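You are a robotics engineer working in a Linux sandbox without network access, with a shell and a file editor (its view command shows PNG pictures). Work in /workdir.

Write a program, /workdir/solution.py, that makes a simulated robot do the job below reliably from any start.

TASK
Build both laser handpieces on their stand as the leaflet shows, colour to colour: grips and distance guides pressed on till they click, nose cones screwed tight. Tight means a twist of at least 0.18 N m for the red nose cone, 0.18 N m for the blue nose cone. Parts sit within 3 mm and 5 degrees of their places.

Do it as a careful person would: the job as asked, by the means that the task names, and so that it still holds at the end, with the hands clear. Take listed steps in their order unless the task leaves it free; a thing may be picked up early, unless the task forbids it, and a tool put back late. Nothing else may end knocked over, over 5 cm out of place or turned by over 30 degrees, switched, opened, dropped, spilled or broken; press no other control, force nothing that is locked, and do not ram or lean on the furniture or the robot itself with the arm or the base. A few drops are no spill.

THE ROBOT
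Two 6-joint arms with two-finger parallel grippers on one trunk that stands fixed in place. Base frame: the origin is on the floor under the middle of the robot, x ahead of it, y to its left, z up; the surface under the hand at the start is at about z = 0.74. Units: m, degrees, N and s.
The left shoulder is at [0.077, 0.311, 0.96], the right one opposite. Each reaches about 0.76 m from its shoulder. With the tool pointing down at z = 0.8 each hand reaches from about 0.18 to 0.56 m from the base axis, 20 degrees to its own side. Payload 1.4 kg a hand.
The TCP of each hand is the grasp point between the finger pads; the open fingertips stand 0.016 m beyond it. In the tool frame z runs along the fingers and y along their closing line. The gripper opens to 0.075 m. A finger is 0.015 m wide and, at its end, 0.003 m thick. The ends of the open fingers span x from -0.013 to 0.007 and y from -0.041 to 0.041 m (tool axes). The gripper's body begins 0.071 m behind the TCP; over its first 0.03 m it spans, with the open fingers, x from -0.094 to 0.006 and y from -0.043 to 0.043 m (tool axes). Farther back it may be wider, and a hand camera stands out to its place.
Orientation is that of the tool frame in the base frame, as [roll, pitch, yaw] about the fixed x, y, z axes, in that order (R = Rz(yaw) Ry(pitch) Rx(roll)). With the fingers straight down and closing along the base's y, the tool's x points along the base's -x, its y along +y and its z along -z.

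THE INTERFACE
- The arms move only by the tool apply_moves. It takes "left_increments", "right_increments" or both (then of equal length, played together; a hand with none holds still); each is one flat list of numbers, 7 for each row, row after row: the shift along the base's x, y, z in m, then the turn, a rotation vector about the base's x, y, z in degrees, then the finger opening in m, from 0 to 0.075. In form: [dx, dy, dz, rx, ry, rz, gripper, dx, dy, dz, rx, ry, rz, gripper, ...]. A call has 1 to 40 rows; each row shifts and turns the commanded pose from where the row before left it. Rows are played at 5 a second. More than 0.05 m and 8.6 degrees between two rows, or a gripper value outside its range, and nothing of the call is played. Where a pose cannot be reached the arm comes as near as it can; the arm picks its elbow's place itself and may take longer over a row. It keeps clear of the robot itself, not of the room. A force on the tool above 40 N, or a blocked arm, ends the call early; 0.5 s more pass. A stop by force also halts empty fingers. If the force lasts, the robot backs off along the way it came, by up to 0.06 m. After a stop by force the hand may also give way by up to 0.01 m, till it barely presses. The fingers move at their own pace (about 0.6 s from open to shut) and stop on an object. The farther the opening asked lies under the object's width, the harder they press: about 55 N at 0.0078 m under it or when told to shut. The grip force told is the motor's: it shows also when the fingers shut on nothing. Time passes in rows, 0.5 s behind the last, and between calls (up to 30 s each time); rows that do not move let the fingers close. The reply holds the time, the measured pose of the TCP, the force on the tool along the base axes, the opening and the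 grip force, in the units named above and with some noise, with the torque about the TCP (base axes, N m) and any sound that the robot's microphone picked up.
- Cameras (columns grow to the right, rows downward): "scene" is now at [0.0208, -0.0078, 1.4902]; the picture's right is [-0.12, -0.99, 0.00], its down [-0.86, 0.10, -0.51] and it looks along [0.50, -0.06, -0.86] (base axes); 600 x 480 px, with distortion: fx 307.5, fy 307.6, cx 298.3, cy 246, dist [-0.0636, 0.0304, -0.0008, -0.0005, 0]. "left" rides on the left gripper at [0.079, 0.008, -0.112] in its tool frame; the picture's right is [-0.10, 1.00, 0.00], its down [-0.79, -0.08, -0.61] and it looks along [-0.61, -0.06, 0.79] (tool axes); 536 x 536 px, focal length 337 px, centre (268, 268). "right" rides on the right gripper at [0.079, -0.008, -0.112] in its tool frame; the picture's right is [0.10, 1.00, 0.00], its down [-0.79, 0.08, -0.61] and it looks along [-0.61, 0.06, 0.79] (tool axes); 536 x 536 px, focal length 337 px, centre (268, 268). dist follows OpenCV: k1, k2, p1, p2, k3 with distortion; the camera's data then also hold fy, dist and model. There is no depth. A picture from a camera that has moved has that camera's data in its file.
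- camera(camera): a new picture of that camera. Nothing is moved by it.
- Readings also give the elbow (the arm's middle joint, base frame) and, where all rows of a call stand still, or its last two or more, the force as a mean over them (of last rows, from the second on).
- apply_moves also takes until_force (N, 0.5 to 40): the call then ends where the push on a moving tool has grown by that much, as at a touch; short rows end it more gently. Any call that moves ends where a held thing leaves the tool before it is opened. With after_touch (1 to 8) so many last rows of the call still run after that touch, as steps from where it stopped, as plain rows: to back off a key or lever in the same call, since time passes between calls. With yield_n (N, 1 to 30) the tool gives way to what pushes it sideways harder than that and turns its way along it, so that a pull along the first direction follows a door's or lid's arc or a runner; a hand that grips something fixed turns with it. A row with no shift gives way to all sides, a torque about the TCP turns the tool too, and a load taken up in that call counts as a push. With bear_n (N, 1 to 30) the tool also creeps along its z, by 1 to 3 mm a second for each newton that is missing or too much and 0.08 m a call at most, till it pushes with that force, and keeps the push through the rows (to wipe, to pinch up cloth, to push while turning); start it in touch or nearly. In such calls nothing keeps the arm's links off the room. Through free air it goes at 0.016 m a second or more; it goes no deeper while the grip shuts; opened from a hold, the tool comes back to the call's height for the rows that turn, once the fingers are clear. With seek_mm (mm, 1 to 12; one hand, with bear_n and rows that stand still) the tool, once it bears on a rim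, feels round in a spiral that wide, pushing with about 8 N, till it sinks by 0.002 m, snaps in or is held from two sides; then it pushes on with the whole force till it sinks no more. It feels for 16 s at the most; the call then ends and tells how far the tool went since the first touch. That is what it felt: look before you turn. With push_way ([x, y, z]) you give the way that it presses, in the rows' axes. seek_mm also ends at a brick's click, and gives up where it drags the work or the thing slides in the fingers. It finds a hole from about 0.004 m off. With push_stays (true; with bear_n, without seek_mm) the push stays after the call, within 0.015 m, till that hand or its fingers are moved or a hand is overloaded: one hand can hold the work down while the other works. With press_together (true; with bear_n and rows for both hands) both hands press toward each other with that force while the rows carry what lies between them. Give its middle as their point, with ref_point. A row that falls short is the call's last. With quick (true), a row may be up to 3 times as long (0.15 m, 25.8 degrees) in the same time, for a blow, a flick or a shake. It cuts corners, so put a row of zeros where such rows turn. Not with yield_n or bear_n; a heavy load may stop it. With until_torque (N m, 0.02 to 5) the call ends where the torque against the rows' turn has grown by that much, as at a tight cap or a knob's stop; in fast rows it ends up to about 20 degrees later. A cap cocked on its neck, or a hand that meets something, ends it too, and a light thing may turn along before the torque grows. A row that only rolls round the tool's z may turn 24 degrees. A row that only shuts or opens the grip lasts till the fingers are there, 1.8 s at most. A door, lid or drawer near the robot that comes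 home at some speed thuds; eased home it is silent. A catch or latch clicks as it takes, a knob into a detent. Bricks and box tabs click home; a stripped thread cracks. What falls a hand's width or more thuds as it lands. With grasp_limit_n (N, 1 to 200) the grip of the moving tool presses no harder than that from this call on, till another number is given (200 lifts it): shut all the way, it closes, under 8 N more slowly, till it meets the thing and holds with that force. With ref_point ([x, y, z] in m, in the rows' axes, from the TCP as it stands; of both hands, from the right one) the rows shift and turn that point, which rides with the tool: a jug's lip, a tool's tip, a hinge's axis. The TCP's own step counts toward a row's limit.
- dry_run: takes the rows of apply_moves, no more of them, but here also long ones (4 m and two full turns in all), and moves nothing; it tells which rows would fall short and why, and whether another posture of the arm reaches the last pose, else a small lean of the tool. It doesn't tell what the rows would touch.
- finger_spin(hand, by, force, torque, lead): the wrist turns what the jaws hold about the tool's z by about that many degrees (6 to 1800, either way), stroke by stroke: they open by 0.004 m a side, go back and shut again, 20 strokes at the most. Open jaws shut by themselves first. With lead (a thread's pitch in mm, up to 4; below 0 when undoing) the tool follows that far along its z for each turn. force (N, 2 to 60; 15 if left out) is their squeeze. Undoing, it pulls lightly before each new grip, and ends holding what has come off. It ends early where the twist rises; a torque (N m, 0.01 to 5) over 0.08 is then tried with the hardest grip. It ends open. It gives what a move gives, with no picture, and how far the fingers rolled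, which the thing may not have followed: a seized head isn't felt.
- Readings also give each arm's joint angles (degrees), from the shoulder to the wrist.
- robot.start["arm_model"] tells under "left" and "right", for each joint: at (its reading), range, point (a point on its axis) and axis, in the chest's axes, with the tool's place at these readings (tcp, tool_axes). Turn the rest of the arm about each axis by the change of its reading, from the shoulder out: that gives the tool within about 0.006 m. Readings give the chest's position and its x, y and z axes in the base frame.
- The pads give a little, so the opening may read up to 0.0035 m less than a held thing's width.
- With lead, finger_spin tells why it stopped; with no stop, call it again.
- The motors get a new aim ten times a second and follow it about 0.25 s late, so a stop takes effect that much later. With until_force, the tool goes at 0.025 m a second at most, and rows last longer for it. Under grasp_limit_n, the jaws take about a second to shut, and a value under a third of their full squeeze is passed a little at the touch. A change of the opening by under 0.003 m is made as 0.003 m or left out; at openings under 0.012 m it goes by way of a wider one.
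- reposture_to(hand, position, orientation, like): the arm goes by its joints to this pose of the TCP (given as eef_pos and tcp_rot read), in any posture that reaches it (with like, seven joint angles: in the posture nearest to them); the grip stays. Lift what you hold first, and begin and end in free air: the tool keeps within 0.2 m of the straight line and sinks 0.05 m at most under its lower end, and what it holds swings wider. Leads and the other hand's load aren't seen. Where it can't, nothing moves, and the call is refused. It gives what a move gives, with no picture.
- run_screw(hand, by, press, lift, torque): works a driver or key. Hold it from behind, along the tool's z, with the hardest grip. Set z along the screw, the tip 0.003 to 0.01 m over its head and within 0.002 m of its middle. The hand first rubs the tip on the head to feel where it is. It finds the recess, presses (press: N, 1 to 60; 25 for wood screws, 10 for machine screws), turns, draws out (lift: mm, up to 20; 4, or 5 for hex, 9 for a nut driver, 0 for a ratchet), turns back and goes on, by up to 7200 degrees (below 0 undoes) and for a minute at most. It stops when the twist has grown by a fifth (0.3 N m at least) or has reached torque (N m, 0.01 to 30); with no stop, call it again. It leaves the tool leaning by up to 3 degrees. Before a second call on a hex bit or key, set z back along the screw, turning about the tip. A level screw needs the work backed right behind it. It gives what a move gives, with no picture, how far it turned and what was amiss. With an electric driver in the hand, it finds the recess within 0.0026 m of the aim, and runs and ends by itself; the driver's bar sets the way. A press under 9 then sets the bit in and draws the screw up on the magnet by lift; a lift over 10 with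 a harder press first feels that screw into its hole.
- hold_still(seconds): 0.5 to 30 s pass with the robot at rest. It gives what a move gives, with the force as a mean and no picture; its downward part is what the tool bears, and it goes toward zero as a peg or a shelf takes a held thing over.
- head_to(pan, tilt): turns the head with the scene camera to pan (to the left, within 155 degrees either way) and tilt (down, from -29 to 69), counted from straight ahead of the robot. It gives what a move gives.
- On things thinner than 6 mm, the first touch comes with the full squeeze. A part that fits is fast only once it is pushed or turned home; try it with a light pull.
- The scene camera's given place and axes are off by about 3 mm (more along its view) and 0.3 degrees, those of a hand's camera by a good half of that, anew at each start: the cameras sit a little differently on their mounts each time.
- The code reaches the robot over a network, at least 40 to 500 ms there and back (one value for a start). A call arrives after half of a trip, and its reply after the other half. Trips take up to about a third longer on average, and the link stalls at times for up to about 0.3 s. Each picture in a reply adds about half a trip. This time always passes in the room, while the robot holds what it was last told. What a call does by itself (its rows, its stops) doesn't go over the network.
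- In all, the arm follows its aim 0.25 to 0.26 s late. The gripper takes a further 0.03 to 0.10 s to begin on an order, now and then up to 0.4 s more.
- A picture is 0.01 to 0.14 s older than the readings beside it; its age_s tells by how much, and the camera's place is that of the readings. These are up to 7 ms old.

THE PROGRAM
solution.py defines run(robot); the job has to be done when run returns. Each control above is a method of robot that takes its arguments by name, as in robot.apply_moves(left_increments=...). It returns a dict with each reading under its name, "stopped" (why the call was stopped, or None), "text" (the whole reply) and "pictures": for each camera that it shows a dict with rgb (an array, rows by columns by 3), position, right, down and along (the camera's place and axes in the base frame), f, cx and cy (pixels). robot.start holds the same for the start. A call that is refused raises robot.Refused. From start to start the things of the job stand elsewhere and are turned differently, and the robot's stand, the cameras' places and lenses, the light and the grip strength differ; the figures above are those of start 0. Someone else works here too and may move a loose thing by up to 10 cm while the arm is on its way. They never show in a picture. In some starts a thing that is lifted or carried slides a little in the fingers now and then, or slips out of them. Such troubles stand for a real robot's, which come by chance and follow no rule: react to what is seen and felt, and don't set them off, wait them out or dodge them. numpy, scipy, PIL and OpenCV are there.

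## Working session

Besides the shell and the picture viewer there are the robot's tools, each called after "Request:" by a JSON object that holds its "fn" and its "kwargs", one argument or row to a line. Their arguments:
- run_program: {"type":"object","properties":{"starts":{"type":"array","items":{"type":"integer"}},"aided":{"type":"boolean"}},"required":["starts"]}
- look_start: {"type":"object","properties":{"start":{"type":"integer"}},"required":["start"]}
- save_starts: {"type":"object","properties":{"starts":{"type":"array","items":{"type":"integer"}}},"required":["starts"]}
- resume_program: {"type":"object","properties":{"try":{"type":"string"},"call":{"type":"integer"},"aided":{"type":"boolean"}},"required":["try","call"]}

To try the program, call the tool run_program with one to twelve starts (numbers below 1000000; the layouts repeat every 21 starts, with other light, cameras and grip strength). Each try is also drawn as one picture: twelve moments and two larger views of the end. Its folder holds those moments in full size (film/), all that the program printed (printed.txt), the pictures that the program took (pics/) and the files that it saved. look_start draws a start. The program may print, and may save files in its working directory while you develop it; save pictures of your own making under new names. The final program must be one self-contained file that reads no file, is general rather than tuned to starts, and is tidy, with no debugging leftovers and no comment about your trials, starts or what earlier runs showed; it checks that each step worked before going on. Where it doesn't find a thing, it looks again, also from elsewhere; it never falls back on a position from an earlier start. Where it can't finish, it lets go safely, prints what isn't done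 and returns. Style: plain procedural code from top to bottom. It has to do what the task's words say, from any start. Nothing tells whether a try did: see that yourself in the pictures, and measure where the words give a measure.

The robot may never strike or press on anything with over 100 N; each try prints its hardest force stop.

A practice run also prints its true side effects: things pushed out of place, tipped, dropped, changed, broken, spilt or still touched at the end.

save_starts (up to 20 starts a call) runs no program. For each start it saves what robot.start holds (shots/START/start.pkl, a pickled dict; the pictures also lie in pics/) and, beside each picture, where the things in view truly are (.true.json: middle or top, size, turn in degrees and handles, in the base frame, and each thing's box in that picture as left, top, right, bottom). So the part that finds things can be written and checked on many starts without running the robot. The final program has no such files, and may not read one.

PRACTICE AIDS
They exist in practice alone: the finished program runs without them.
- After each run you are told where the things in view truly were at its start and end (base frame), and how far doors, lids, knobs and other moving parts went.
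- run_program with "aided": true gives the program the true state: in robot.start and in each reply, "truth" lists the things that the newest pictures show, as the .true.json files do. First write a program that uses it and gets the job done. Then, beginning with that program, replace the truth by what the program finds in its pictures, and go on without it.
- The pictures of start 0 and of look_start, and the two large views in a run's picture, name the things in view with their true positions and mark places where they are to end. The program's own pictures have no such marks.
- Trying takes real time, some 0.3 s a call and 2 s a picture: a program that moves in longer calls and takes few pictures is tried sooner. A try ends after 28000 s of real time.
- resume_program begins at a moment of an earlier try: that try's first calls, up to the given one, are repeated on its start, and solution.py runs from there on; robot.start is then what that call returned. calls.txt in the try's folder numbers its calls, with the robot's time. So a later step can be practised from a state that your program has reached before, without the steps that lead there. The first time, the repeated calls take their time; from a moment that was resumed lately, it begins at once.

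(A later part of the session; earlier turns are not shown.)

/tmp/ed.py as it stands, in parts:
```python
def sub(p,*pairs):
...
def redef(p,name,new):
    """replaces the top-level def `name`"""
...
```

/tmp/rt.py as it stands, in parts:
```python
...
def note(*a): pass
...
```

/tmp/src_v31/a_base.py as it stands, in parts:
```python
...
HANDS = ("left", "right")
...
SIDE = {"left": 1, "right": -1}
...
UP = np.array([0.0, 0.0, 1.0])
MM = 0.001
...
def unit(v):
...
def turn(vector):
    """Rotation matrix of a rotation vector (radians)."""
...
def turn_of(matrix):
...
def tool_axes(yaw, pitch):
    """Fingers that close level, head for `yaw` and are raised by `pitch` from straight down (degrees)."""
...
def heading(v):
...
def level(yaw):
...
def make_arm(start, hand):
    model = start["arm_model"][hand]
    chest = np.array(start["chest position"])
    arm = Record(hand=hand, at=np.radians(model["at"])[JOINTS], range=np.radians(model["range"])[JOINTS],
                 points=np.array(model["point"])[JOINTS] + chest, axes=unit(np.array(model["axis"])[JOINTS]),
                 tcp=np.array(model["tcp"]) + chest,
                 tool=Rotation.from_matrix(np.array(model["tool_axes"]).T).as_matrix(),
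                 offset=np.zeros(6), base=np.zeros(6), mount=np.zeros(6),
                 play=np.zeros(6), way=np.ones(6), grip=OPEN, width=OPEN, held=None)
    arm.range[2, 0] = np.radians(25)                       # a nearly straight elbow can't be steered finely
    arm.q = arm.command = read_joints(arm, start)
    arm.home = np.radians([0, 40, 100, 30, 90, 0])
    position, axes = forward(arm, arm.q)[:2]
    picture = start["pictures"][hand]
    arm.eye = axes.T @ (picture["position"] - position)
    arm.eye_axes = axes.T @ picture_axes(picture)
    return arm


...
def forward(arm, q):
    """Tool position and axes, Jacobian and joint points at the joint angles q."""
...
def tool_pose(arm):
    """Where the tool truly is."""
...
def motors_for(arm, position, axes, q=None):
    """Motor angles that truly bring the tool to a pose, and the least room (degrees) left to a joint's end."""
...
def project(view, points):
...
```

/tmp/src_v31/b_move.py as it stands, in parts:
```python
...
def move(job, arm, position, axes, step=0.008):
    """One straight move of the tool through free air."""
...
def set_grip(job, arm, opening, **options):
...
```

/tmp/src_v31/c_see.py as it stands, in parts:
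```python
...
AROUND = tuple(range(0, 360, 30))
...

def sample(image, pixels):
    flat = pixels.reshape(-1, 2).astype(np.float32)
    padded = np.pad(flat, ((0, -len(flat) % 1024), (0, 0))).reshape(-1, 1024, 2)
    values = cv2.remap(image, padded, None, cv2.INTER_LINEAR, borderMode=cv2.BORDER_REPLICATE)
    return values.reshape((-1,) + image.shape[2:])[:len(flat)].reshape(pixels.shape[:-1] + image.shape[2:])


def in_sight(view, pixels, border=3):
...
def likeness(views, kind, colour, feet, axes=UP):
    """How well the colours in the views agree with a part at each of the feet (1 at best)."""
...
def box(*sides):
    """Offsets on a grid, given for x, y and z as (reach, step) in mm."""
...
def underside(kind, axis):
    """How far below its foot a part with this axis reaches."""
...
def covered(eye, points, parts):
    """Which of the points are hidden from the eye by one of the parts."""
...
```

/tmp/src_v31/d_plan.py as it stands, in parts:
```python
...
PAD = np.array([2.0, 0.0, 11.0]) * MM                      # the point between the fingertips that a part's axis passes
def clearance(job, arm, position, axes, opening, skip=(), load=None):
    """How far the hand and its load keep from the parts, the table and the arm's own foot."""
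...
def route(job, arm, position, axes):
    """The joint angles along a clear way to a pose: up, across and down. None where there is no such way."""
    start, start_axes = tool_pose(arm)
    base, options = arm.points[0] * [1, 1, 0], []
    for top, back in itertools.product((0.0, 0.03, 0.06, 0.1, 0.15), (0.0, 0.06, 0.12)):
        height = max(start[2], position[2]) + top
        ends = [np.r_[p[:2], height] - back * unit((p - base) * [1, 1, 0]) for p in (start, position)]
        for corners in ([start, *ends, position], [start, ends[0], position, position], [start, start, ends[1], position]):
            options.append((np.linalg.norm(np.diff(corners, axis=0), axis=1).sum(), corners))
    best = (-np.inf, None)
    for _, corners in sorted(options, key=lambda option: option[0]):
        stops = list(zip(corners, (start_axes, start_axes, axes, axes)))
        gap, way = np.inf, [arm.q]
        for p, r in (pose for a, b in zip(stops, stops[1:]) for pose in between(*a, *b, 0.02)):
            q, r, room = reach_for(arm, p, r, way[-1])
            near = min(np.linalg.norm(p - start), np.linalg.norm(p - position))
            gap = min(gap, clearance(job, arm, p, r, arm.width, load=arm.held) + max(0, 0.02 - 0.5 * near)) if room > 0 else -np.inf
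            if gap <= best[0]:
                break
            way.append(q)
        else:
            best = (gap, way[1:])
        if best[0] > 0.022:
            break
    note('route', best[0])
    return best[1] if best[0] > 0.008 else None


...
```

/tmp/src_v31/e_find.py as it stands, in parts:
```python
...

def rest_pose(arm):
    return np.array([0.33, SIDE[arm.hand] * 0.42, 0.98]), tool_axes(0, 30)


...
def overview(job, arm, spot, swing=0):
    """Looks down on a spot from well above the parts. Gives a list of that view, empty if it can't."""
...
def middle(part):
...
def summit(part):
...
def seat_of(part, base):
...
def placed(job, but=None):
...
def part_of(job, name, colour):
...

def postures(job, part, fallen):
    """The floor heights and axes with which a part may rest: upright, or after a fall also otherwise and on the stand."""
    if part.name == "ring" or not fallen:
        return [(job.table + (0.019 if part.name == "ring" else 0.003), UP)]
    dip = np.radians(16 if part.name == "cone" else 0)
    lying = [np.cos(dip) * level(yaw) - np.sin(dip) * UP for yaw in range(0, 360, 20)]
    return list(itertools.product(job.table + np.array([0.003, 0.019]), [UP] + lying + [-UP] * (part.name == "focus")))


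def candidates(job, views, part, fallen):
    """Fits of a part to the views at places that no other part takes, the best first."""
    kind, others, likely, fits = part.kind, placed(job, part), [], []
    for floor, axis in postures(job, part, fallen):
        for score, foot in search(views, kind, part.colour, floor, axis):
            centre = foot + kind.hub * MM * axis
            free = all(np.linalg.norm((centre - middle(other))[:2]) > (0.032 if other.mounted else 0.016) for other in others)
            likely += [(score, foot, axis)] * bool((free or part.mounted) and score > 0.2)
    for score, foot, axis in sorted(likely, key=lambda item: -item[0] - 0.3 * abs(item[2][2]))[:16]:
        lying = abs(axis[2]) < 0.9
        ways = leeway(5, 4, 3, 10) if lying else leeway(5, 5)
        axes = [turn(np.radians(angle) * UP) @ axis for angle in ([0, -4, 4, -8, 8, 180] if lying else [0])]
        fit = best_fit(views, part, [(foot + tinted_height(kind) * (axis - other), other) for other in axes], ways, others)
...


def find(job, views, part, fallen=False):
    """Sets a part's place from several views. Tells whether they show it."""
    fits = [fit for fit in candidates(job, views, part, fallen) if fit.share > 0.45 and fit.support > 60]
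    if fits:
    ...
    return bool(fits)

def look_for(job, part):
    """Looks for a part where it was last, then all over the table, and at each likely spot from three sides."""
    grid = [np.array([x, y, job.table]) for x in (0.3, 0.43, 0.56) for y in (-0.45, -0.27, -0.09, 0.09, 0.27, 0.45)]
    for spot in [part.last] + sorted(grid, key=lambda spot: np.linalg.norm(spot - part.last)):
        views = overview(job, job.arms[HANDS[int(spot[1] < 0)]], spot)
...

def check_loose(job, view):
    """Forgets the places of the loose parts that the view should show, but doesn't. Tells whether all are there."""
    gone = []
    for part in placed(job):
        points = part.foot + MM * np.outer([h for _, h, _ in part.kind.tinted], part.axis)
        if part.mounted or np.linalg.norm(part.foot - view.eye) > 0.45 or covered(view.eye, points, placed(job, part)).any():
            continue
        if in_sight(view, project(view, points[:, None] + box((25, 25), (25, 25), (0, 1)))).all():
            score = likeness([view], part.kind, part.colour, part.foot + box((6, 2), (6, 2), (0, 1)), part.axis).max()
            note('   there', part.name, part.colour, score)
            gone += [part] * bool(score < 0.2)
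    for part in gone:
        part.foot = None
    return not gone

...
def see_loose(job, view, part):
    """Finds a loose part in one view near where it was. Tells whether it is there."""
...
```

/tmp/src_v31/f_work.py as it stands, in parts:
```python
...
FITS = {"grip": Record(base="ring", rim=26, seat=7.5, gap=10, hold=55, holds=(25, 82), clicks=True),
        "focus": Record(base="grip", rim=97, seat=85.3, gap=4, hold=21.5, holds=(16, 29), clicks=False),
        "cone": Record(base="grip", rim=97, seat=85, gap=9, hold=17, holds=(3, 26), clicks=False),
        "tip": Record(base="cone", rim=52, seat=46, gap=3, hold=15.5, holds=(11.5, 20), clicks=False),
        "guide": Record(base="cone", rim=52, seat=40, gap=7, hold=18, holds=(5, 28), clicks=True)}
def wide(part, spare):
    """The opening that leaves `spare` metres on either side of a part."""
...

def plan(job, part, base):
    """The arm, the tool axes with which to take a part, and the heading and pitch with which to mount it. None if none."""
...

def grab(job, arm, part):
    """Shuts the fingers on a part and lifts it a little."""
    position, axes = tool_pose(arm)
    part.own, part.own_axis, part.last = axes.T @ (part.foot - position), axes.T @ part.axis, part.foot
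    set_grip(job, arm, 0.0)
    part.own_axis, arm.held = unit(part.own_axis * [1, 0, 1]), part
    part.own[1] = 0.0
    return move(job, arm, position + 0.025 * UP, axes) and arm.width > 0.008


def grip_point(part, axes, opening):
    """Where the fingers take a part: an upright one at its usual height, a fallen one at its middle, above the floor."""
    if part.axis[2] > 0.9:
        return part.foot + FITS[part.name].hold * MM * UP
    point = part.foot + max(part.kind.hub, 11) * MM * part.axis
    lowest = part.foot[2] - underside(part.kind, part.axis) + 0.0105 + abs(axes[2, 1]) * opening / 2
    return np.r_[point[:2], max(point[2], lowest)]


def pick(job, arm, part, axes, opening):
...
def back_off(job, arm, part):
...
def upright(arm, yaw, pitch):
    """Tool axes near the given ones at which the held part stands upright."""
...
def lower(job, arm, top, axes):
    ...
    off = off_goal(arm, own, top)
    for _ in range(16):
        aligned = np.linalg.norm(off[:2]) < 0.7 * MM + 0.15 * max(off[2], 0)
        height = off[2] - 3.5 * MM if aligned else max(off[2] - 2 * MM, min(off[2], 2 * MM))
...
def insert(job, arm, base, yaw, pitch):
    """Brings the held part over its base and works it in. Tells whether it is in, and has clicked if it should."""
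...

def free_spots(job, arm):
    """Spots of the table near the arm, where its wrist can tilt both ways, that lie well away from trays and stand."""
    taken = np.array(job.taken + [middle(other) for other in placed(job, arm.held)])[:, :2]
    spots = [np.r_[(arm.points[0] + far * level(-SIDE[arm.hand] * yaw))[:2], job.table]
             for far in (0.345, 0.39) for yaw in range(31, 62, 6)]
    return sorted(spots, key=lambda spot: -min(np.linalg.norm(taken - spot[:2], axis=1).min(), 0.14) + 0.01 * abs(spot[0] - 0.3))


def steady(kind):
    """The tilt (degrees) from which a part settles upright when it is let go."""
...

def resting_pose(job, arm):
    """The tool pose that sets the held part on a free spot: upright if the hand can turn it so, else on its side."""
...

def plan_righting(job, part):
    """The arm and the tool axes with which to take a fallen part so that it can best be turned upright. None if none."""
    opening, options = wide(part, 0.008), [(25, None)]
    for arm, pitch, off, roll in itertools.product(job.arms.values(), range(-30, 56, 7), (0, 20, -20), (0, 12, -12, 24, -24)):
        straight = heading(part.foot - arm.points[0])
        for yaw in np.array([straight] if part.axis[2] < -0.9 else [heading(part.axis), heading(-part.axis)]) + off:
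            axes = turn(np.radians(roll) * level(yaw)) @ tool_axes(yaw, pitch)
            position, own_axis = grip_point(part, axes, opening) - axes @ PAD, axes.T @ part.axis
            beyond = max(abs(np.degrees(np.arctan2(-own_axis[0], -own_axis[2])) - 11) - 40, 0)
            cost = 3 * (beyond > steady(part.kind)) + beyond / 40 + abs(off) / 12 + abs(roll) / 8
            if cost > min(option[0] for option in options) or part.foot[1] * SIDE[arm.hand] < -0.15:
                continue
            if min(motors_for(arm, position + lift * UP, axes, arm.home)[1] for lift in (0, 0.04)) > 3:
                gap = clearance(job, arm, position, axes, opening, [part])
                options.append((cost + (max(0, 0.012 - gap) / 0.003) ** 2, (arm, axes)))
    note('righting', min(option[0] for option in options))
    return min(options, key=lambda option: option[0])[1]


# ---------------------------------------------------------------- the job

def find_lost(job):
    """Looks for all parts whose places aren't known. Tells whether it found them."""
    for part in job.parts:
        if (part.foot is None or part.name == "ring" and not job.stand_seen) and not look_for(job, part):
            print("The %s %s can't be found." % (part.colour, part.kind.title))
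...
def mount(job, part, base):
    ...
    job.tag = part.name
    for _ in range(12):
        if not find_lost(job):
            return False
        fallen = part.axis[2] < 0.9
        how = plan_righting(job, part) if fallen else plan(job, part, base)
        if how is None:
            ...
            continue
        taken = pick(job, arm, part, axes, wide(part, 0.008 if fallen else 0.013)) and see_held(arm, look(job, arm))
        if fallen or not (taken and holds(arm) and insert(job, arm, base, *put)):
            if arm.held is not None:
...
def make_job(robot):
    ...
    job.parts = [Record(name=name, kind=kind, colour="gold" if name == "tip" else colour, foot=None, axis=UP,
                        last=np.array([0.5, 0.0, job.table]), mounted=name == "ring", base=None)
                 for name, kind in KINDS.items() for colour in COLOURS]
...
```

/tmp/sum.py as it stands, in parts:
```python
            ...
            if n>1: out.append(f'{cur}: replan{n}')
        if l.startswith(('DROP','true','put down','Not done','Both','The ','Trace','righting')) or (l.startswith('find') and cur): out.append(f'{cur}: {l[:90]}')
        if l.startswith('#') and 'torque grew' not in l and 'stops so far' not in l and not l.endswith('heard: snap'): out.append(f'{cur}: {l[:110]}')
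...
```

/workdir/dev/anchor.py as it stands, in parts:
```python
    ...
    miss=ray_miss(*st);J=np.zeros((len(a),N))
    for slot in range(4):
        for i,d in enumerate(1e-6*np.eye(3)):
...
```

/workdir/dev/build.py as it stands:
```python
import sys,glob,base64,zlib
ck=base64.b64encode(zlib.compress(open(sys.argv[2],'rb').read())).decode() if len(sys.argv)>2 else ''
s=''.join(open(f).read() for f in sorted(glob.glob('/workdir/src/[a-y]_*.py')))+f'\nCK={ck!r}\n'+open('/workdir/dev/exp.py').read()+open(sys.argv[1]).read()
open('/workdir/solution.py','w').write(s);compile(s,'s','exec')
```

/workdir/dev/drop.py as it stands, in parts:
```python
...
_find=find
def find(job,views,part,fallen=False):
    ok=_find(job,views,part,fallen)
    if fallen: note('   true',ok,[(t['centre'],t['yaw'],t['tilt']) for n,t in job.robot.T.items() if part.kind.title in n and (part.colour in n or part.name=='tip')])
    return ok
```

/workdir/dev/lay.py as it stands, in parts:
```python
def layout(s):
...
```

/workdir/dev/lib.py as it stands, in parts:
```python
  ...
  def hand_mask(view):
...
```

```bash
cd /workdir && grep -h '^find' runs/031_start1*/printed.txt | awk '{k=$2; s=$NF; h=$(NF-1); if(!(k in m)||s<m[k])m[k]=s; if(!(k in n)||h<n[k])n[k]=h} END{for(k in m)print k,m[k],n[k]}'; grep -h '^ *there' runs/031_start1*/printed.txt | awk '{print $2, int($4*10)/10}' | sort | uniq -c | awk '$3<0.4' | tr '\n' ';'
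python3 - <<'E'
import sys;sys.path.insert(0,'/tmp')
from ed import *
sub('src/a_base.py',('''    arm.range[2, 0] = np.radians(25)                       # a nearly straight elbow can't be steered finely''',
'''    arm.range[2] = np.radians([25, 158])                   # a straighter elbow steers badly, a tighter one meets the arm'''))
sub('src/d_plan.py',
('''    best = (-np.inf, None)
''','''    best, ease = (-np.inf, None), max(0.02, 0.015 - clearance(job, arm, start, start_axes, arm.width, load=arm.held))
'''),
('''            near = min(np.linalg.norm(p - start), np.linalg.norm(p - position))
            gap = min(gap, clearance(job, arm, p, r, arm.width, load=arm.held) + max(0, 0.02 - 0.5 * near)) if room > 0 else -np.inf
''','''            allowed = max(0, ease - 0.5 * np.linalg.norm(p - start), 0.02 - 0.5 * np.linalg.norm(p - position))
            gap = min(gap, clearance(job, arm, p, r, arm.width, load=arm.held) + allowed) if room > 0 else -np.inf
'''))
sub('src/c_see.py',('''def sample(image''','''def without(view, parts):
    """A copy of a view with the known parts wiped from its colour maps."""
    tint = {colour: image.copy() for colour, image in view.tint.items()}
    for part in parts:
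        heights = [h for _, h, _ in part.kind.tinted]
        ends = part.foot + MM * np.outer([min(heights) - 4, min(max(heights) + 15, part.kind.height)], part.axis)
        spoke = unit(np.cross(part.axis, view.eye - part.foot)) * (part.kind.radius + 2) * MM
        points = np.array([end + turn(np.radians(angle) * part.axis) @ spoke for end in ends for angle in AROUND])
        if ((points - view.eye) @ view.axes[:, 2] > 0.03).all():
            cv2.fillConvexPoly(tint[part.colour], cv2.convexHull(np.int32(project(view, points))), 0)
    return Record(**{**vars(view), "tint": tint})


def sample(image'''))
sub('src/e_find.py',
('''    for floor, axis in postures(job, part, fallen):
''','''    views = [without(view, others) for view in views] if fallen else views
    for floor, axis in postures(job, part, fallen):
'''),
('fit.share > 0.45 and fit.support > 60]','fit.share > 0.45 and fit.support > 110]'),
('''    grid = [np.array([x, y, job.table]) for x in (0.3, 0.43, 0.56) for y in (-0.45, -0.27, -0.09, 0.09, 0.27, 0.45)]
''','''    grid = [np.array([x, side * y, job.table]) for x, y in SEARCH for side in (1, -1)]
'''),
('''

def rest_pose''','''
SEARCH = [(0.26, 0.05), (0.36, 0.2), (0.36, 0.36), (0.32, 0.52), (0.4, 0.05), (0.5, 0.18), (0.5, 0.34), (0.47, 0.52),
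          (0.54, 0.04), (0.63, 0.16), (0.64, 0.32), (0.6, 0.48)]


def rest_pose'''))
redef('src/e_find.py','check_loose','''
def check_loose(job, view):
    """Forgets the places of the loose parts that the view should show, but doesn't. Tells whether all are there."""
    for part in placed(job):
        points, others = part.foot + MM * np.outer([h for _, h, _ in part.kind.tinted], part.axis), placed(job, part)
        if part.mounted or np.linalg.norm(part.foot - view.eye) > 0.45 or covered(view.eye, points, others).any():
            continue
        if in_sight(view, project(view, points[:, None] + box((25, 25), (25, 25), (0, 1)))).all():
            score = likeness([view], part.kind, part.colour, part.foot + box((6, 2), (6, 2), (0, 1)), part.axis).max()
            note('   there', part.name, part.colour, score)
            if score < 0.2:
                see_loose(job, view, part)
    return len(placed(job)) == len(job.parts)
''')
f='src/f_work.py'
redef(f,'grab','''
def grab(job, arm, part):
    """Shuts the fingers on a part and lifts it a little. They let a fallen one be if they have a tray's rim with it."""
    (position, axes), opening = tool_pose(arm), arm.grip
    set_grip(job, arm, 0.0)
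    if fallen(part) and arm.width > (2 * part.kind.radius - 0.3) * MM:
        note('too wide', arm.width * 1000)
        part.higher += 0.004
        set_grip(job, arm, opening)
        back_off(job, arm, part)
        return False
    part.own, part.own_axis = axes.T @ (part.foot - position) * [1, 0, 1], unit(axes.T @ part.axis * [1, 0, 1])
    arm.held, part.higher, part.tried = part, 0.0, []
    return move(job, arm, position + 0.025 * UP, axes) and arm.width > 0.008
''')
redef(f,'grip_point','''
def grip_point(part, axes, opening):
    """Where the fingers take a part: an upright one at its usual height, a fallen one near its middle, above the floor."""
    if not fallen(part):
        return part.foot + FITS[part.name].hold * MM * UP
    point = part.foot + (max(part.kind.hub, 11) + part.along) * MM * part.axis
    lowest = part.foot[2] - underside(part.kind, part.axis) + 0.0105 + abs(axes[2, 1]) * opening / 2
    return np.r_[point[:2], max(point[2], lowest) + part.higher]
''')
redef(f,'resting_pose','''
def free_room(job, arm, position, axes, opening, skip=()):
    """How far hand and wrist keep from things in a pose and just above it. Below zero where the arm can't take it."""
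    (q, room), (_, room_above) = (motors_for(arm, position + lift * UP, axes, arm.home) for lift in (0, 0.04))
    if min(room, room_above) < 3:
        return -1.0
    tops = np.array([np.r_[middle(part)[:2], summit(part)] for part in placed(job, arm.held)])
    wrist = np.linalg.norm(forward(arm, q)[3][3:, None] - tops, axis=2).min() - 0.07
    return min(wrist, clearance(job, arm, position, axes, opening, skip))


def resting_pose(job, arm):
    """The tool pose that sets the held part on a free spot: upright if the hand can turn it so, else on its side."""
    part, options = arm.held, []
    for (cost, spot), pitch in itertools.product(free_spots(job, arm), range(-36, 71, 2)):
        axes = tool_axes(heading(spot - arm.points[0]), pitch)
        axis = axes @ part.own_axis
        position = spot + underside(part.kind, axis) * UP - axes @ part.own
        position[2] += max(job.table + 0.008 - (position + axes @ PAD)[2], 0)
        tilt = np.degrees(np.arccos(np.clip(axis[2], -1, 1)))
        options.append((cost + (tilt if tilt < steady(part.kind) else 45 + abs(tilt - 90)), position, axes))
    for _, position, axes in sorted(options, key=lambda option: option[0]):
        if free_room(job, arm, position, axes, wide(part, 0.009)) > 0:
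            return position, axes
    return tool_pose(arm)
''')
redef(f,'free_spots','''
def free_spots(job, arm):
    """Spots of the table near the arm, where its wrist can tilt both ways, with a cost for lying near trays or stand."""
    taken = np.array(job.taken + [middle(other) for other in placed(job, arm.held)])[:, :2]
    spots = [np.r_[(arm.points[0] + far * level(-SIDE[arm.hand] * yaw))[:2], job.table]
             for far in (0.37, 0.34, 0.4) for yaw in (49, 43, 55, 37, 31, 61)]
    return [((max(0.14 - np.linalg.norm(taken - spot[:2], axis=1).min(), 0) / 0.005) ** 2, spot) for spot in spots]
''')
redef(f,'plan_righting','''
def plan_righting(job, part):
    """The arm and the tool axes with which to take a fallen part so that it can best be turned upright. None if none."""
    opening, options, best = wide(part, 0.008), [], (30, None)
    arms = [arm for arm in job.arms.values() if part.foot[1] * SIDE[arm.hand] > -0.15]
    alongs = (0, 18, -18) if part.name == "grip" else (0,)
    for arm, pitch, off, roll in itertools.product(arms, range(-28, 57, 7), (0, 20, -20), (0, 12, -12, 24, -24)):
        straight = heading(part.foot - arm.points[0])
        for yaw in np.array([straight] if part.axis[2] < -0.9 else [heading(part.axis), heading(-part.axis)]) + off:
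            axes = turn(np.radians(roll) * level(yaw)) @ tool_axes(yaw, pitch)
            own_axis = axes.T @ part.axis
            beyond = max(abs(np.degrees(np.arctan2(-own_axis[0], -own_axis[2])) - 16) - 44, 0)
            tried = sum(hand == arm.hand and np.linalg.norm(turn_of(axes @ other.T)) < 0.3 for hand, other in part.tried)
            cost = 3 * (beyond > steady(part.kind)) + beyond / 40 + abs(off) / 12 + abs(roll) / 8 + 4 * tried
            options += [(cost + abs(along) / 12 + 30 * part.higher * abs(pitch), arm, axes, along) for along in alongs]
    for cost, arm, axes, part.along in sorted(options, key=lambda option: option[0]):
        if cost < best[0]:
            gap = free_room(job, arm, grip_point(part, axes, opening) - axes @ PAD, axes, opening, [part])
            best = min(best, (cost + (max(0, 0.012 - gap) / 0.003) ** 2, (arm, axes), part.along), key=lambda option: option[0])
    note('righting', best[0])
    if best[1] is not None:
        part.along = best[2]
        part.tried.append((best[1][0].hand, best[1][1]))
    return best[1]
''')
sub(f,('''        fallen = part.axis[2] < 0.9
        how = plan_righting(job, part) if fallen else plan(job, part, base)''','''        righting = fallen(part)
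        how = plan_righting(job, part) if righting else plan(job, part, base)'''),
('0.008 if fallen else 0.013','0.008 if righting else 0.013'),('        if fallen or not (taken','        if righting or not (taken'),
('base=None)','base=None,\n                        along=0, higher=0.0, tried=[])'),
('''def plan(job''','''def fallen(part):
    return part.axis[2] < 0.9


def plan(job'''),
('for _ in range(12):\n        if not find_lost','for _ in range(16):\n        if not find_lost'))
s=open('src/e_find.py').read().replace('part, fallen','part, anyhow').replace('not fallen','not anyhow').replace('if fallen else','if anyhow else');open('src/e_find.py','w').write(s)
E
grep -n "anyhow\|fallen" src/e_find.py
sed -i "s/for p in job.parts: p.mounted=p.name=='ring'/for p in job.parts: p.mounted=p.name=='ring';p.along=0;p.higher=0;p.tried=[]/; s/arm.held=part$/arm.held=part;part.tried=[]/; s/range(4):/range(5):/" /tmp/rt.py
python3 /tmp/rt.py 1 | grep -v '^[^|]*|[^|]*|\?[^|]*UP$' & python3 /tmp/rt.py 2 | grep -v '^[^|]*|[^|]*|\?[^|]*UP$'; wait
```

```text
guide 424.01 0.83
tip 226.88 0.82
ring 503.62 0.70
focus 543.81 0.78
cone 375.12 0.66
grip 799.18 0.75
      2 cone 0.3;      1 tip 0;72:def postures(job, part, anyhow):
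74:    if part.name == "ring" or not anyhow:
81:def candidates(job, views, part, anyhow):
84:    views = [without(view, others) for view in views] if anyhow else views
85:    for floor, axis in postures(job, part, anyhow):
104:def find(job, views, part, anyhow=False):
106:    fits = [fit for fit in candidates(job, views, part, anyhow) if fit.share > 0.45 and fit.support > 110]
Counter({('UP', 3): 23, ('UP', 2): 17})
Counter({('UP', 3): 21, ('UP', 2): 19})
```

```bash
cd /workdir && cat > /tmp/cov.py <<'E'
exec(open('/workdir/dev/lib.py').read());exec(open('/workdir/dev/lay.py').read())
def note(*a): pass
job=layout(int(sys.argv[1]))
for p in job.parts: p.mounted=p.name=='ring'
for n in ('grip','cone'):
    for c,p in zip(('red','blue'),[p for p in job.parts if p.name==n]): p.colour=c;p.foot=seat_of(p,part_of(job,FITS[n].base,c))
G={}
def park(*a): return True
def travel(job,arm,p,r): G['p']=(p,r);return True
def look(job,arm):
    p,r=G['p'];v=Record(rgb=np.zeros((536,536,3),np.uint8),f=337,centre=np.array([268,268.]),grip=0.075,tool=p,tool_axes=r,eye=p+r@arm.eye,axes=r@arm.eye_axes);v.hidden=hand_mask(v);return v
xs=np.arange(0.72,0.17,-0.03);ys=np.arange(0.63,-0.64,-0.02);P=np.array([[x,y,0.755] for x in xs for y in ys]);N=np.zeros(len(P),int)
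for x,y in SEARCH:
  for s in (1,-1):
    V=overview(job,job.arms[HANDS[s<0]],np.array([x,s*y,0.74]))
    if not V: print('none',x,s*y)
    for v in V:
        ok=in_sight(v,project(v,P[:,None]+box((20,20),(20,20),(0,1)))).all(1)&(np.linalg.norm(P-v.eye,axis=1)<0.42)&~covered(v.eye,P,[p for p in job.parts if p.name in('grip','cone')])
        N+=ok
for x,row in zip(xs,N.reshape(len(xs),-1)): print('%.2f '%x+''.join(str(min(n,9)) if n else '.' for n in row))
E
python3 /tmp/cov.py 0
```

```text
0.72 ...1122222...2233322111222221..11..1233332112233322...2222211...
0.69 ....11222222222332222232332112211111133334222223322222222211....
0.66 ....12122224454453322344443444433321234444222335445442222121....
0.63 1222221122234454442223455333443323233335542222444544322211222221
0.60 2222333112334454333223555553222233333555552223334544332113332222
0.57 2222333332223332333333355543222322334455533333332333222333332222
0.54 .22223333333443442222235544545343234544443222224434333333332222.
0.51 ..211122244444344222234433555543434564434432222443444442221112..
0.48 1222111223444433332224544344123456656645454222343344443221112221
0.45 2223311133443233321134443453344554554554444311233323433311133222
0.42 2233333221222122222222223443333223444543222222222212221223333322
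0.39 2223322222222122222222223332335445332333222222222212222222233222
0.36 .11122222222212222222212333555555555533321222222221222222222111.
0.33 .11111222222111112222123334445566554443332122221111122222211111.
0.30 1111111222111111111..1112444444445444442111..1111111112221111111
0.27 11111111................1222222332222221................11111111
0.24 111111....................111222222111....................111111
0.21 1111.......................1122222211.......................1111
0.18 ........................1111222222221111........................
```

```bash
cd /workdir && sed -i 's/def find(job,views,part,fallen=False)/def find(job,views,part,anyhow=False)/; s/_find(job,views,part,fallen)/_find(job,views,part,anyhow)/; s/if fallen: note/if anyhow: note/' dev/drop.py && python3 dev/build.py dev/drop.py && sed -i "s/('DROP',/('DROP','too wide',/" /tmp/sum.py; rm -rf runs/01[0-9]_* runs/02[0-6]_*; du -sh runs
```

```text
4.6G	runs
```

Request:
{"fn": "run_program", "kwargs": {
  "starts": [128,129,130,131,132,133],
  "aided": true
}}

```text
start 128: the program ran to its end; ended at 669 s after 341 calls; force stops 0; side effects: none; picture: runs/033_start128/film.png
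truly, at the start (base frame, m): handpiece stand middle [0.512, 0.029, 0.762], turned 14.0 degrees; red focus lens middle [0.48, -0.195, 0.757], turned -90.0 degrees; tip lens middle [0.525, -0.215, 0.752], turned -90.0 degrees; blue focus lens middle [0.48, -0.285, 0.757], turned -90.0 degrees; tip lens middle [0.525, -0.265, 0.752], turned -90.0 degrees; red handpiece grip middle [0.569, 0.195, 0.792], turned -90.0 degrees; red nose cone middle [0.488, 0.284, 0.77], turned -90.0 degrees; red distance guide middle [0.57, -0.298, 0.771], turned -90.0 degrees; blue handpiece grip middle [0.568, 0.285, 0.792], turned -90.0 degrees; blue nose cone middle [0.489, 0.194, 0.77], turned -90.0 degrees; blue distance guide middle [0.57, -0.182, 0.771], turned -90.0 degrees; grip tray middle [0.529, 0.24, 0.747], turned -90.0 degrees; optics tray middle [0.525, -0.24, 0.747], turned -90.0 degrees
truly, at the end (base frame, m): handpiece stand middle [0.512, 0.029, 0.762], turned 14.0 degrees; red focus lens middle [0.454, 0.021, 0.865], turned -49.0 degrees; tip lens middle [0.525, -0.215, 0.752], turned -90.0 degrees; blue focus lens middle [0.567, 0.049, 0.865], turned -57.0 degrees; tip lens middle [0.525, -0.265, 0.752], turned -90.0 degrees; red handpiece grip middle [0.454, 0.02, 0.816], turned -114.0 degrees; red nose cone middle [0.488, 0.284, 0.77], turned -89.0 degrees; red distance guide middle [0.57, -0.298, 0.771], turned -90.0 degrees; blue handpiece grip middle [0.567, 0.049, 0.816], turned -113.0 degrees; blue nose cone middle [0.222, 0.079, 0.759], turned 105.0 degrees; blue distance guide middle [0.57, -0.182, 0.771], turned -90.0 degrees; optics tray middle [0.525, -0.24, 0.747], turned -90.0 degrees; grip tray middle [0.529, 0.24, 0.747], turned -89.0 degrees

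start 129: the program ran to its end; ended at 210 s after 110 calls; force stops 0; side effects: none; picture: runs/033_start129/film.png
truly, at the start (base frame, m): handpiece stand middle [0.446, 0.066, 0.762], turned -76.0 degrees; red focus lens middle [0.48, -0.145, 0.757], turned -90.0 degrees; tip lens middle [0.525, -0.165, 0.752], turned -90.0 degrees; blue focus lens middle [0.48, -0.235, 0.757], turned -90.0 degrees; tip lens middle [0.525, -0.215, 0.752], turned -90.0 degrees; red handpiece grip middle [0.565, 0.286, 0.792], turned -88.0 degrees; red nose cone middle [0.483, 0.374, 0.77], turned -88.0 degrees; red distance guide middle [0.57, -0.248, 0.771], turned -90.0 degrees; blue handpiece grip middle [0.563, 0.376, 0.792], turned -88.0 degrees; blue nose cone middle [0.485, 0.284, 0.77], turned -88.0 degrees; blue distance guide middle [0.57, -0.132, 0.771], turned -90.0 degrees; grip tray middle [0.524, 0.33, 0.747], turned -88.0 degrees; optics tray middle [0.525, -0.19, 0.747], turned -90.0 degrees
truly, at the end (base frame, m): handpiece stand middle [0.446, 0.066, 0.762], turned -76.0 degrees; red focus lens middle [0.48, -0.145, 0.757], turned -90.0 degrees; tip lens middle [0.525, -0.165, 0.752], turned -90.0 degrees; blue focus lens middle [0.48, -0.235, 0.757], turned -90.0 degrees; tip lens middle [0.525, -0.215, 0.752], turned -90.0 degrees; red handpiece grip middle [0.565, 0.286, 0.792], turned -88.0 degrees; red nose cone middle [0.483, 0.374, 0.77], turned -88.0 degrees; red distance guide middle [0.57, -0.248, 0.771], turned -90.0 degrees; blue handpiece grip middle [0.29, 0.023, 0.788], turned -25.0 degrees; blue nose cone middle [0.485, 0.284, 0.77], turned -88.0 degrees; blue distance guide middle [0.57, -0.132, 0.771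], turned -90.0 degrees; grip tray middle [0.524, 0.33, 0.747], turned -88.0 degrees; optics tray middle [0.525, -0.19, 0.747], turned -90.0 degrees

start 130: the program ran to its end; ended at 1637 s after 819 calls; force stops 0; side effects: none; picture: runs/033_start130/film.png
truly, at the start (base frame, m): handpiece stand middle [0.494, 0.016, 0.762], turned -142.0 degrees; red focus lens middle [0.48, -0.195, 0.757], turned -90.0 degrees; tip lens middle [0.525, -0.215, 0.752], turned -90.0 degrees; blue focus lens middle [0.48, -0.285, 0.757], turned -90.0 degrees; tip lens middle [0.525, -0.265, 0.752], turned -90.0 degrees; red handpiece grip middle [0.564, 0.211, 0.792], turned -93.0 degrees; red nose cone middle [0.489, 0.305, 0.77], turned -93.0 degrees; red distance guide middle [0.57, -0.298, 0.771], turned -90.0 degrees; blue handpiece grip middle [0.569, 0.301, 0.792], turned -93.0 degrees; blue nose cone middle [0.484, 0.215, 0.77], turned -93.0 degrees; blue distance guide middle [0.57, -0.182, 0.771], turned -90.0 degrees; optics tray middle [0.525, -0.24, 0.747], turned -90.0 degrees; grip tray middle [0.527, 0.258, 0.747], turned -93.0 degrees
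truly, at the end (base frame, m): handpiece stand middle [0.494, 0.016, 0.762], turned -142.0 degrees; red handpiece grip middle [0.544, 0.047, 0.816], turned -175.0 degrees; red nose cone middle [0.544, 0.047, 0.878], turned -164.0 degrees; red distance guide middle [0.544, 0.047, 0.919], turned -55.0 degrees; blue handpiece grip middle [0.452, -0.024, 0.816], turned -162.0 degrees; blue nose cone middle [0.452, -0.024, 0.878], turned -144.0 degrees; blue distance guide middle [0.452, -0.024, 0.919], turned -45.0 degrees; grip tray middle [0.526, 0.258, 0.747], turned -93.0 degrees; optics tray middle [0.525, -0.24, 0.747], turned -90.0 degrees

start 131: the program ran to its end; ended at 1570 s after 779 calls; force stops 0; side effects: none; picture: runs/033_start131/film.png
truly, at the start (base frame, m): handpiece stand middle [0.439, 0.146, 0.762], turned 30.0 degrees; red focus lens middle [0.48, -0.095, 0.757], turned -90.0 degrees; tip lens middle [0.525, -0.115, 0.752], turned -90.0 degrees; blue focus lens middle [0.48, -0.185, 0.757], turned -90.0 degrees; tip lens middle [0.525, -0.165, 0.752], turned -90.0 degrees; red handpiece grip middle [0.581, 0.345, 0.792], turned -85.0 degrees; red nose cone middle [0.494, 0.429, 0.77], turned -85.0 degrees; red distance guide middle [0.57, -0.198, 0.771], turned -90.0 degrees; blue handpiece grip middle [0.574, 0.435, 0.792], turned -85.0 degrees; blue nose cone middle [0.502, 0.339, 0.77], turned -85.0 degrees; blue distance guide middle [0.57, -0.082, 0.771], turned -90.0 degrees; grip tray middle [0.538, 0.387, 0.747], turned -85.0 degrees; optics tray middle [0.525, -0.14, 0.747], turned -90.0 degrees
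truly, at the end (base frame, m): handpiece stand middle [0.439, 0.146, 0.762], turned 30.0 degrees; tip lens middle [0.487, 0.18, 0.906], turned -60.0 degrees; tip lens middle [0.386, 0.122, 0.906], turned -52.0 degrees; red handpiece grip middle [0.386, 0.122, 0.816], turned -121.0 degrees; red nose cone middle [0.386, 0.122, 0.878], turned 136.0 degrees; red distance guide middle [0.57, -0.198, 0.771], turned -90.0 degrees; blue handpiece grip middle [0.486, 0.18, 0.816], turned 57.0 degrees; blue nose cone middle [0.486, 0.18, 0.878], turned -127.0 degrees; blue distance guide middle [0.223, 0.006, 0.767], turned 179.0 degrees; grip tray middle [0.538, 0.387, 0.747], turned -85.0 degrees; optics tray middle [0.525, -0.14, 0.747], turned -90.0 degrees

start 132: the program ran to its end; ended at 1064 s after 502 calls; force stops 0; side effects: none; picture: runs/033_start132/film.png
truly, at the start (base frame, m): handpiece stand middle [0.493, -0.038, 0.762], turned -91.0 degrees; red focus lens middle [0.43, -0.245, 0.757], turned -90.0 degrees; tip lens middle [0.475, -0.265, 0.752], turned -90.0 degrees; blue focus lens middle [0.43, -0.335, 0.757], turned -90.0 degrees; tip lens middle [0.475, -0.315, 0.752], turned -90.0 degrees; red handpiece grip middle [0.518, 0.181, 0.792], turned -89.0 degrees; red nose cone middle [0.437, 0.27, 0.77], turned -89.0 degrees; red distance guide middle [0.52, -0.348, 0.771], turned -90.0 degrees; blue handpiece grip middle [0.517, 0.271, 0.792], turned -89.0 degrees; blue nose cone middle [0.438, 0.18, 0.77], turned -89.0 degrees; blue distance guide middle [0.52, -0.232, 0.771], turned -90.0 degrees; grip tray middle [0.478, 0.225, 0.747], turned -89.0 degrees; optics tray middle [0.475, -0.29, 0.747], turned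 -90.0 degrees
truly, at the end (base frame, m): handpiece stand middle [0.493, -0.038, 0.762], turned -91.0 degrees; red focus lens middle [0.5, 0.019, 0.865], turned -6.0 degrees; tip lens middle [0.475, -0.265, 0.752], turned -90.0 degrees; blue focus lens middle [0.497, -0.097, 0.865], turned -57.0 degrees; tip lens middle [0.475, -0.315, 0.752], turned -90.0 degrees; red handpiece grip middle [0.5, 0.019, 0.816], turned -114.0 degrees; red nose cone middle [0.426, 0.267, 0.77], turned -94.0 degrees; red distance guide middle [0.52, -0.348, 0.771], turned -90.0 degrees; blue handpiece grip middle [0.497, -0.097, 0.816], turned -167.0 degrees; blue nose cone middle [0.355, 0.117, 0.766], turned -111.0 degrees; blue distance guide middle [0.52, -0.232, 0.771], turned -90.0 degrees; optics tray middle [0.475, -0.29, 0.747], turned -90.0 degrees; grip tray middle [0.462, 0.219, 0.747], turned -94.0 degrees

start 133: the program ran to its end; ended at 1267 s after 557 calls; force stops 0; side effects: none; picture: runs/033_start133/film.png
truly, at the start (base frame, m): handpiece stand middle [0.503, -0.007, 0.762], turned -152.0 degrees; red focus lens middle [0.48, -0.195, 0.757], turned -90.0 degrees; tip lens middle [0.525, -0.215, 0.752], turned -90.0 degrees; blue focus lens middle [0.48, -0.285, 0.757], turned -90.0 degrees; tip lens middle [0.525, -0.265, 0.752], turned -90.0 degrees; red handpiece grip middle [0.567, 0.202, 0.792], turned -88.0 degrees; red nose cone middle [0.484, 0.289, 0.77], turned -88.0 degrees; red distance guide middle [0.57, -0.298, 0.771], turned -90.0 degrees; blue handpiece grip middle [0.564, 0.292, 0.792], turned -88.0 degrees; blue nose cone middle [0.487, 0.199, 0.77], turned -88.0 degrees; blue distance guide middle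 [0.57, -0.182, 0.771], turned -90.0 degrees; optics tray middle [0.525, -0.24, 0.747], turned -90.0 degrees; grip tray middle [0.526, 0.245, 0.747], turned -88.0 degrees
truly, at the end (base frame, m): handpiece stand middle [0.503, -0.007, 0.762], turned -152.0 degrees; tip lens middle [0.525, -0.215, 0.752], turned -90.0 degrees; blue focus lens middle [0.454, -0.039, 0.865], turned -41.0 degrees; tip lens middle [0.525, -0.265, 0.752], turned -90.0 degrees; red handpiece grip middle [0.557, 0.015, 0.816], turned -114.0 degrees; red nose cone middle [0.557, 0.015, 0.878], turned -145.0 degrees; red distance guide middle [0.57, -0.298, 0.771], turned -90.0 degrees; blue handpiece grip middle [0.454, -0.039, 0.816], turned 89.0 degrees; blue nose cone middle [0.252, 0.167, 0.759], turned 42.0 degrees; blue distance guide middle [0.57, -0.182, 0.771], turned -90.0 degrees; optics tray middle [0.525, -0.24, 0.747], turned -90.0 degrees; grip tray middle [0.526, 0.245, 0.747], turned -88.0 degrees
```

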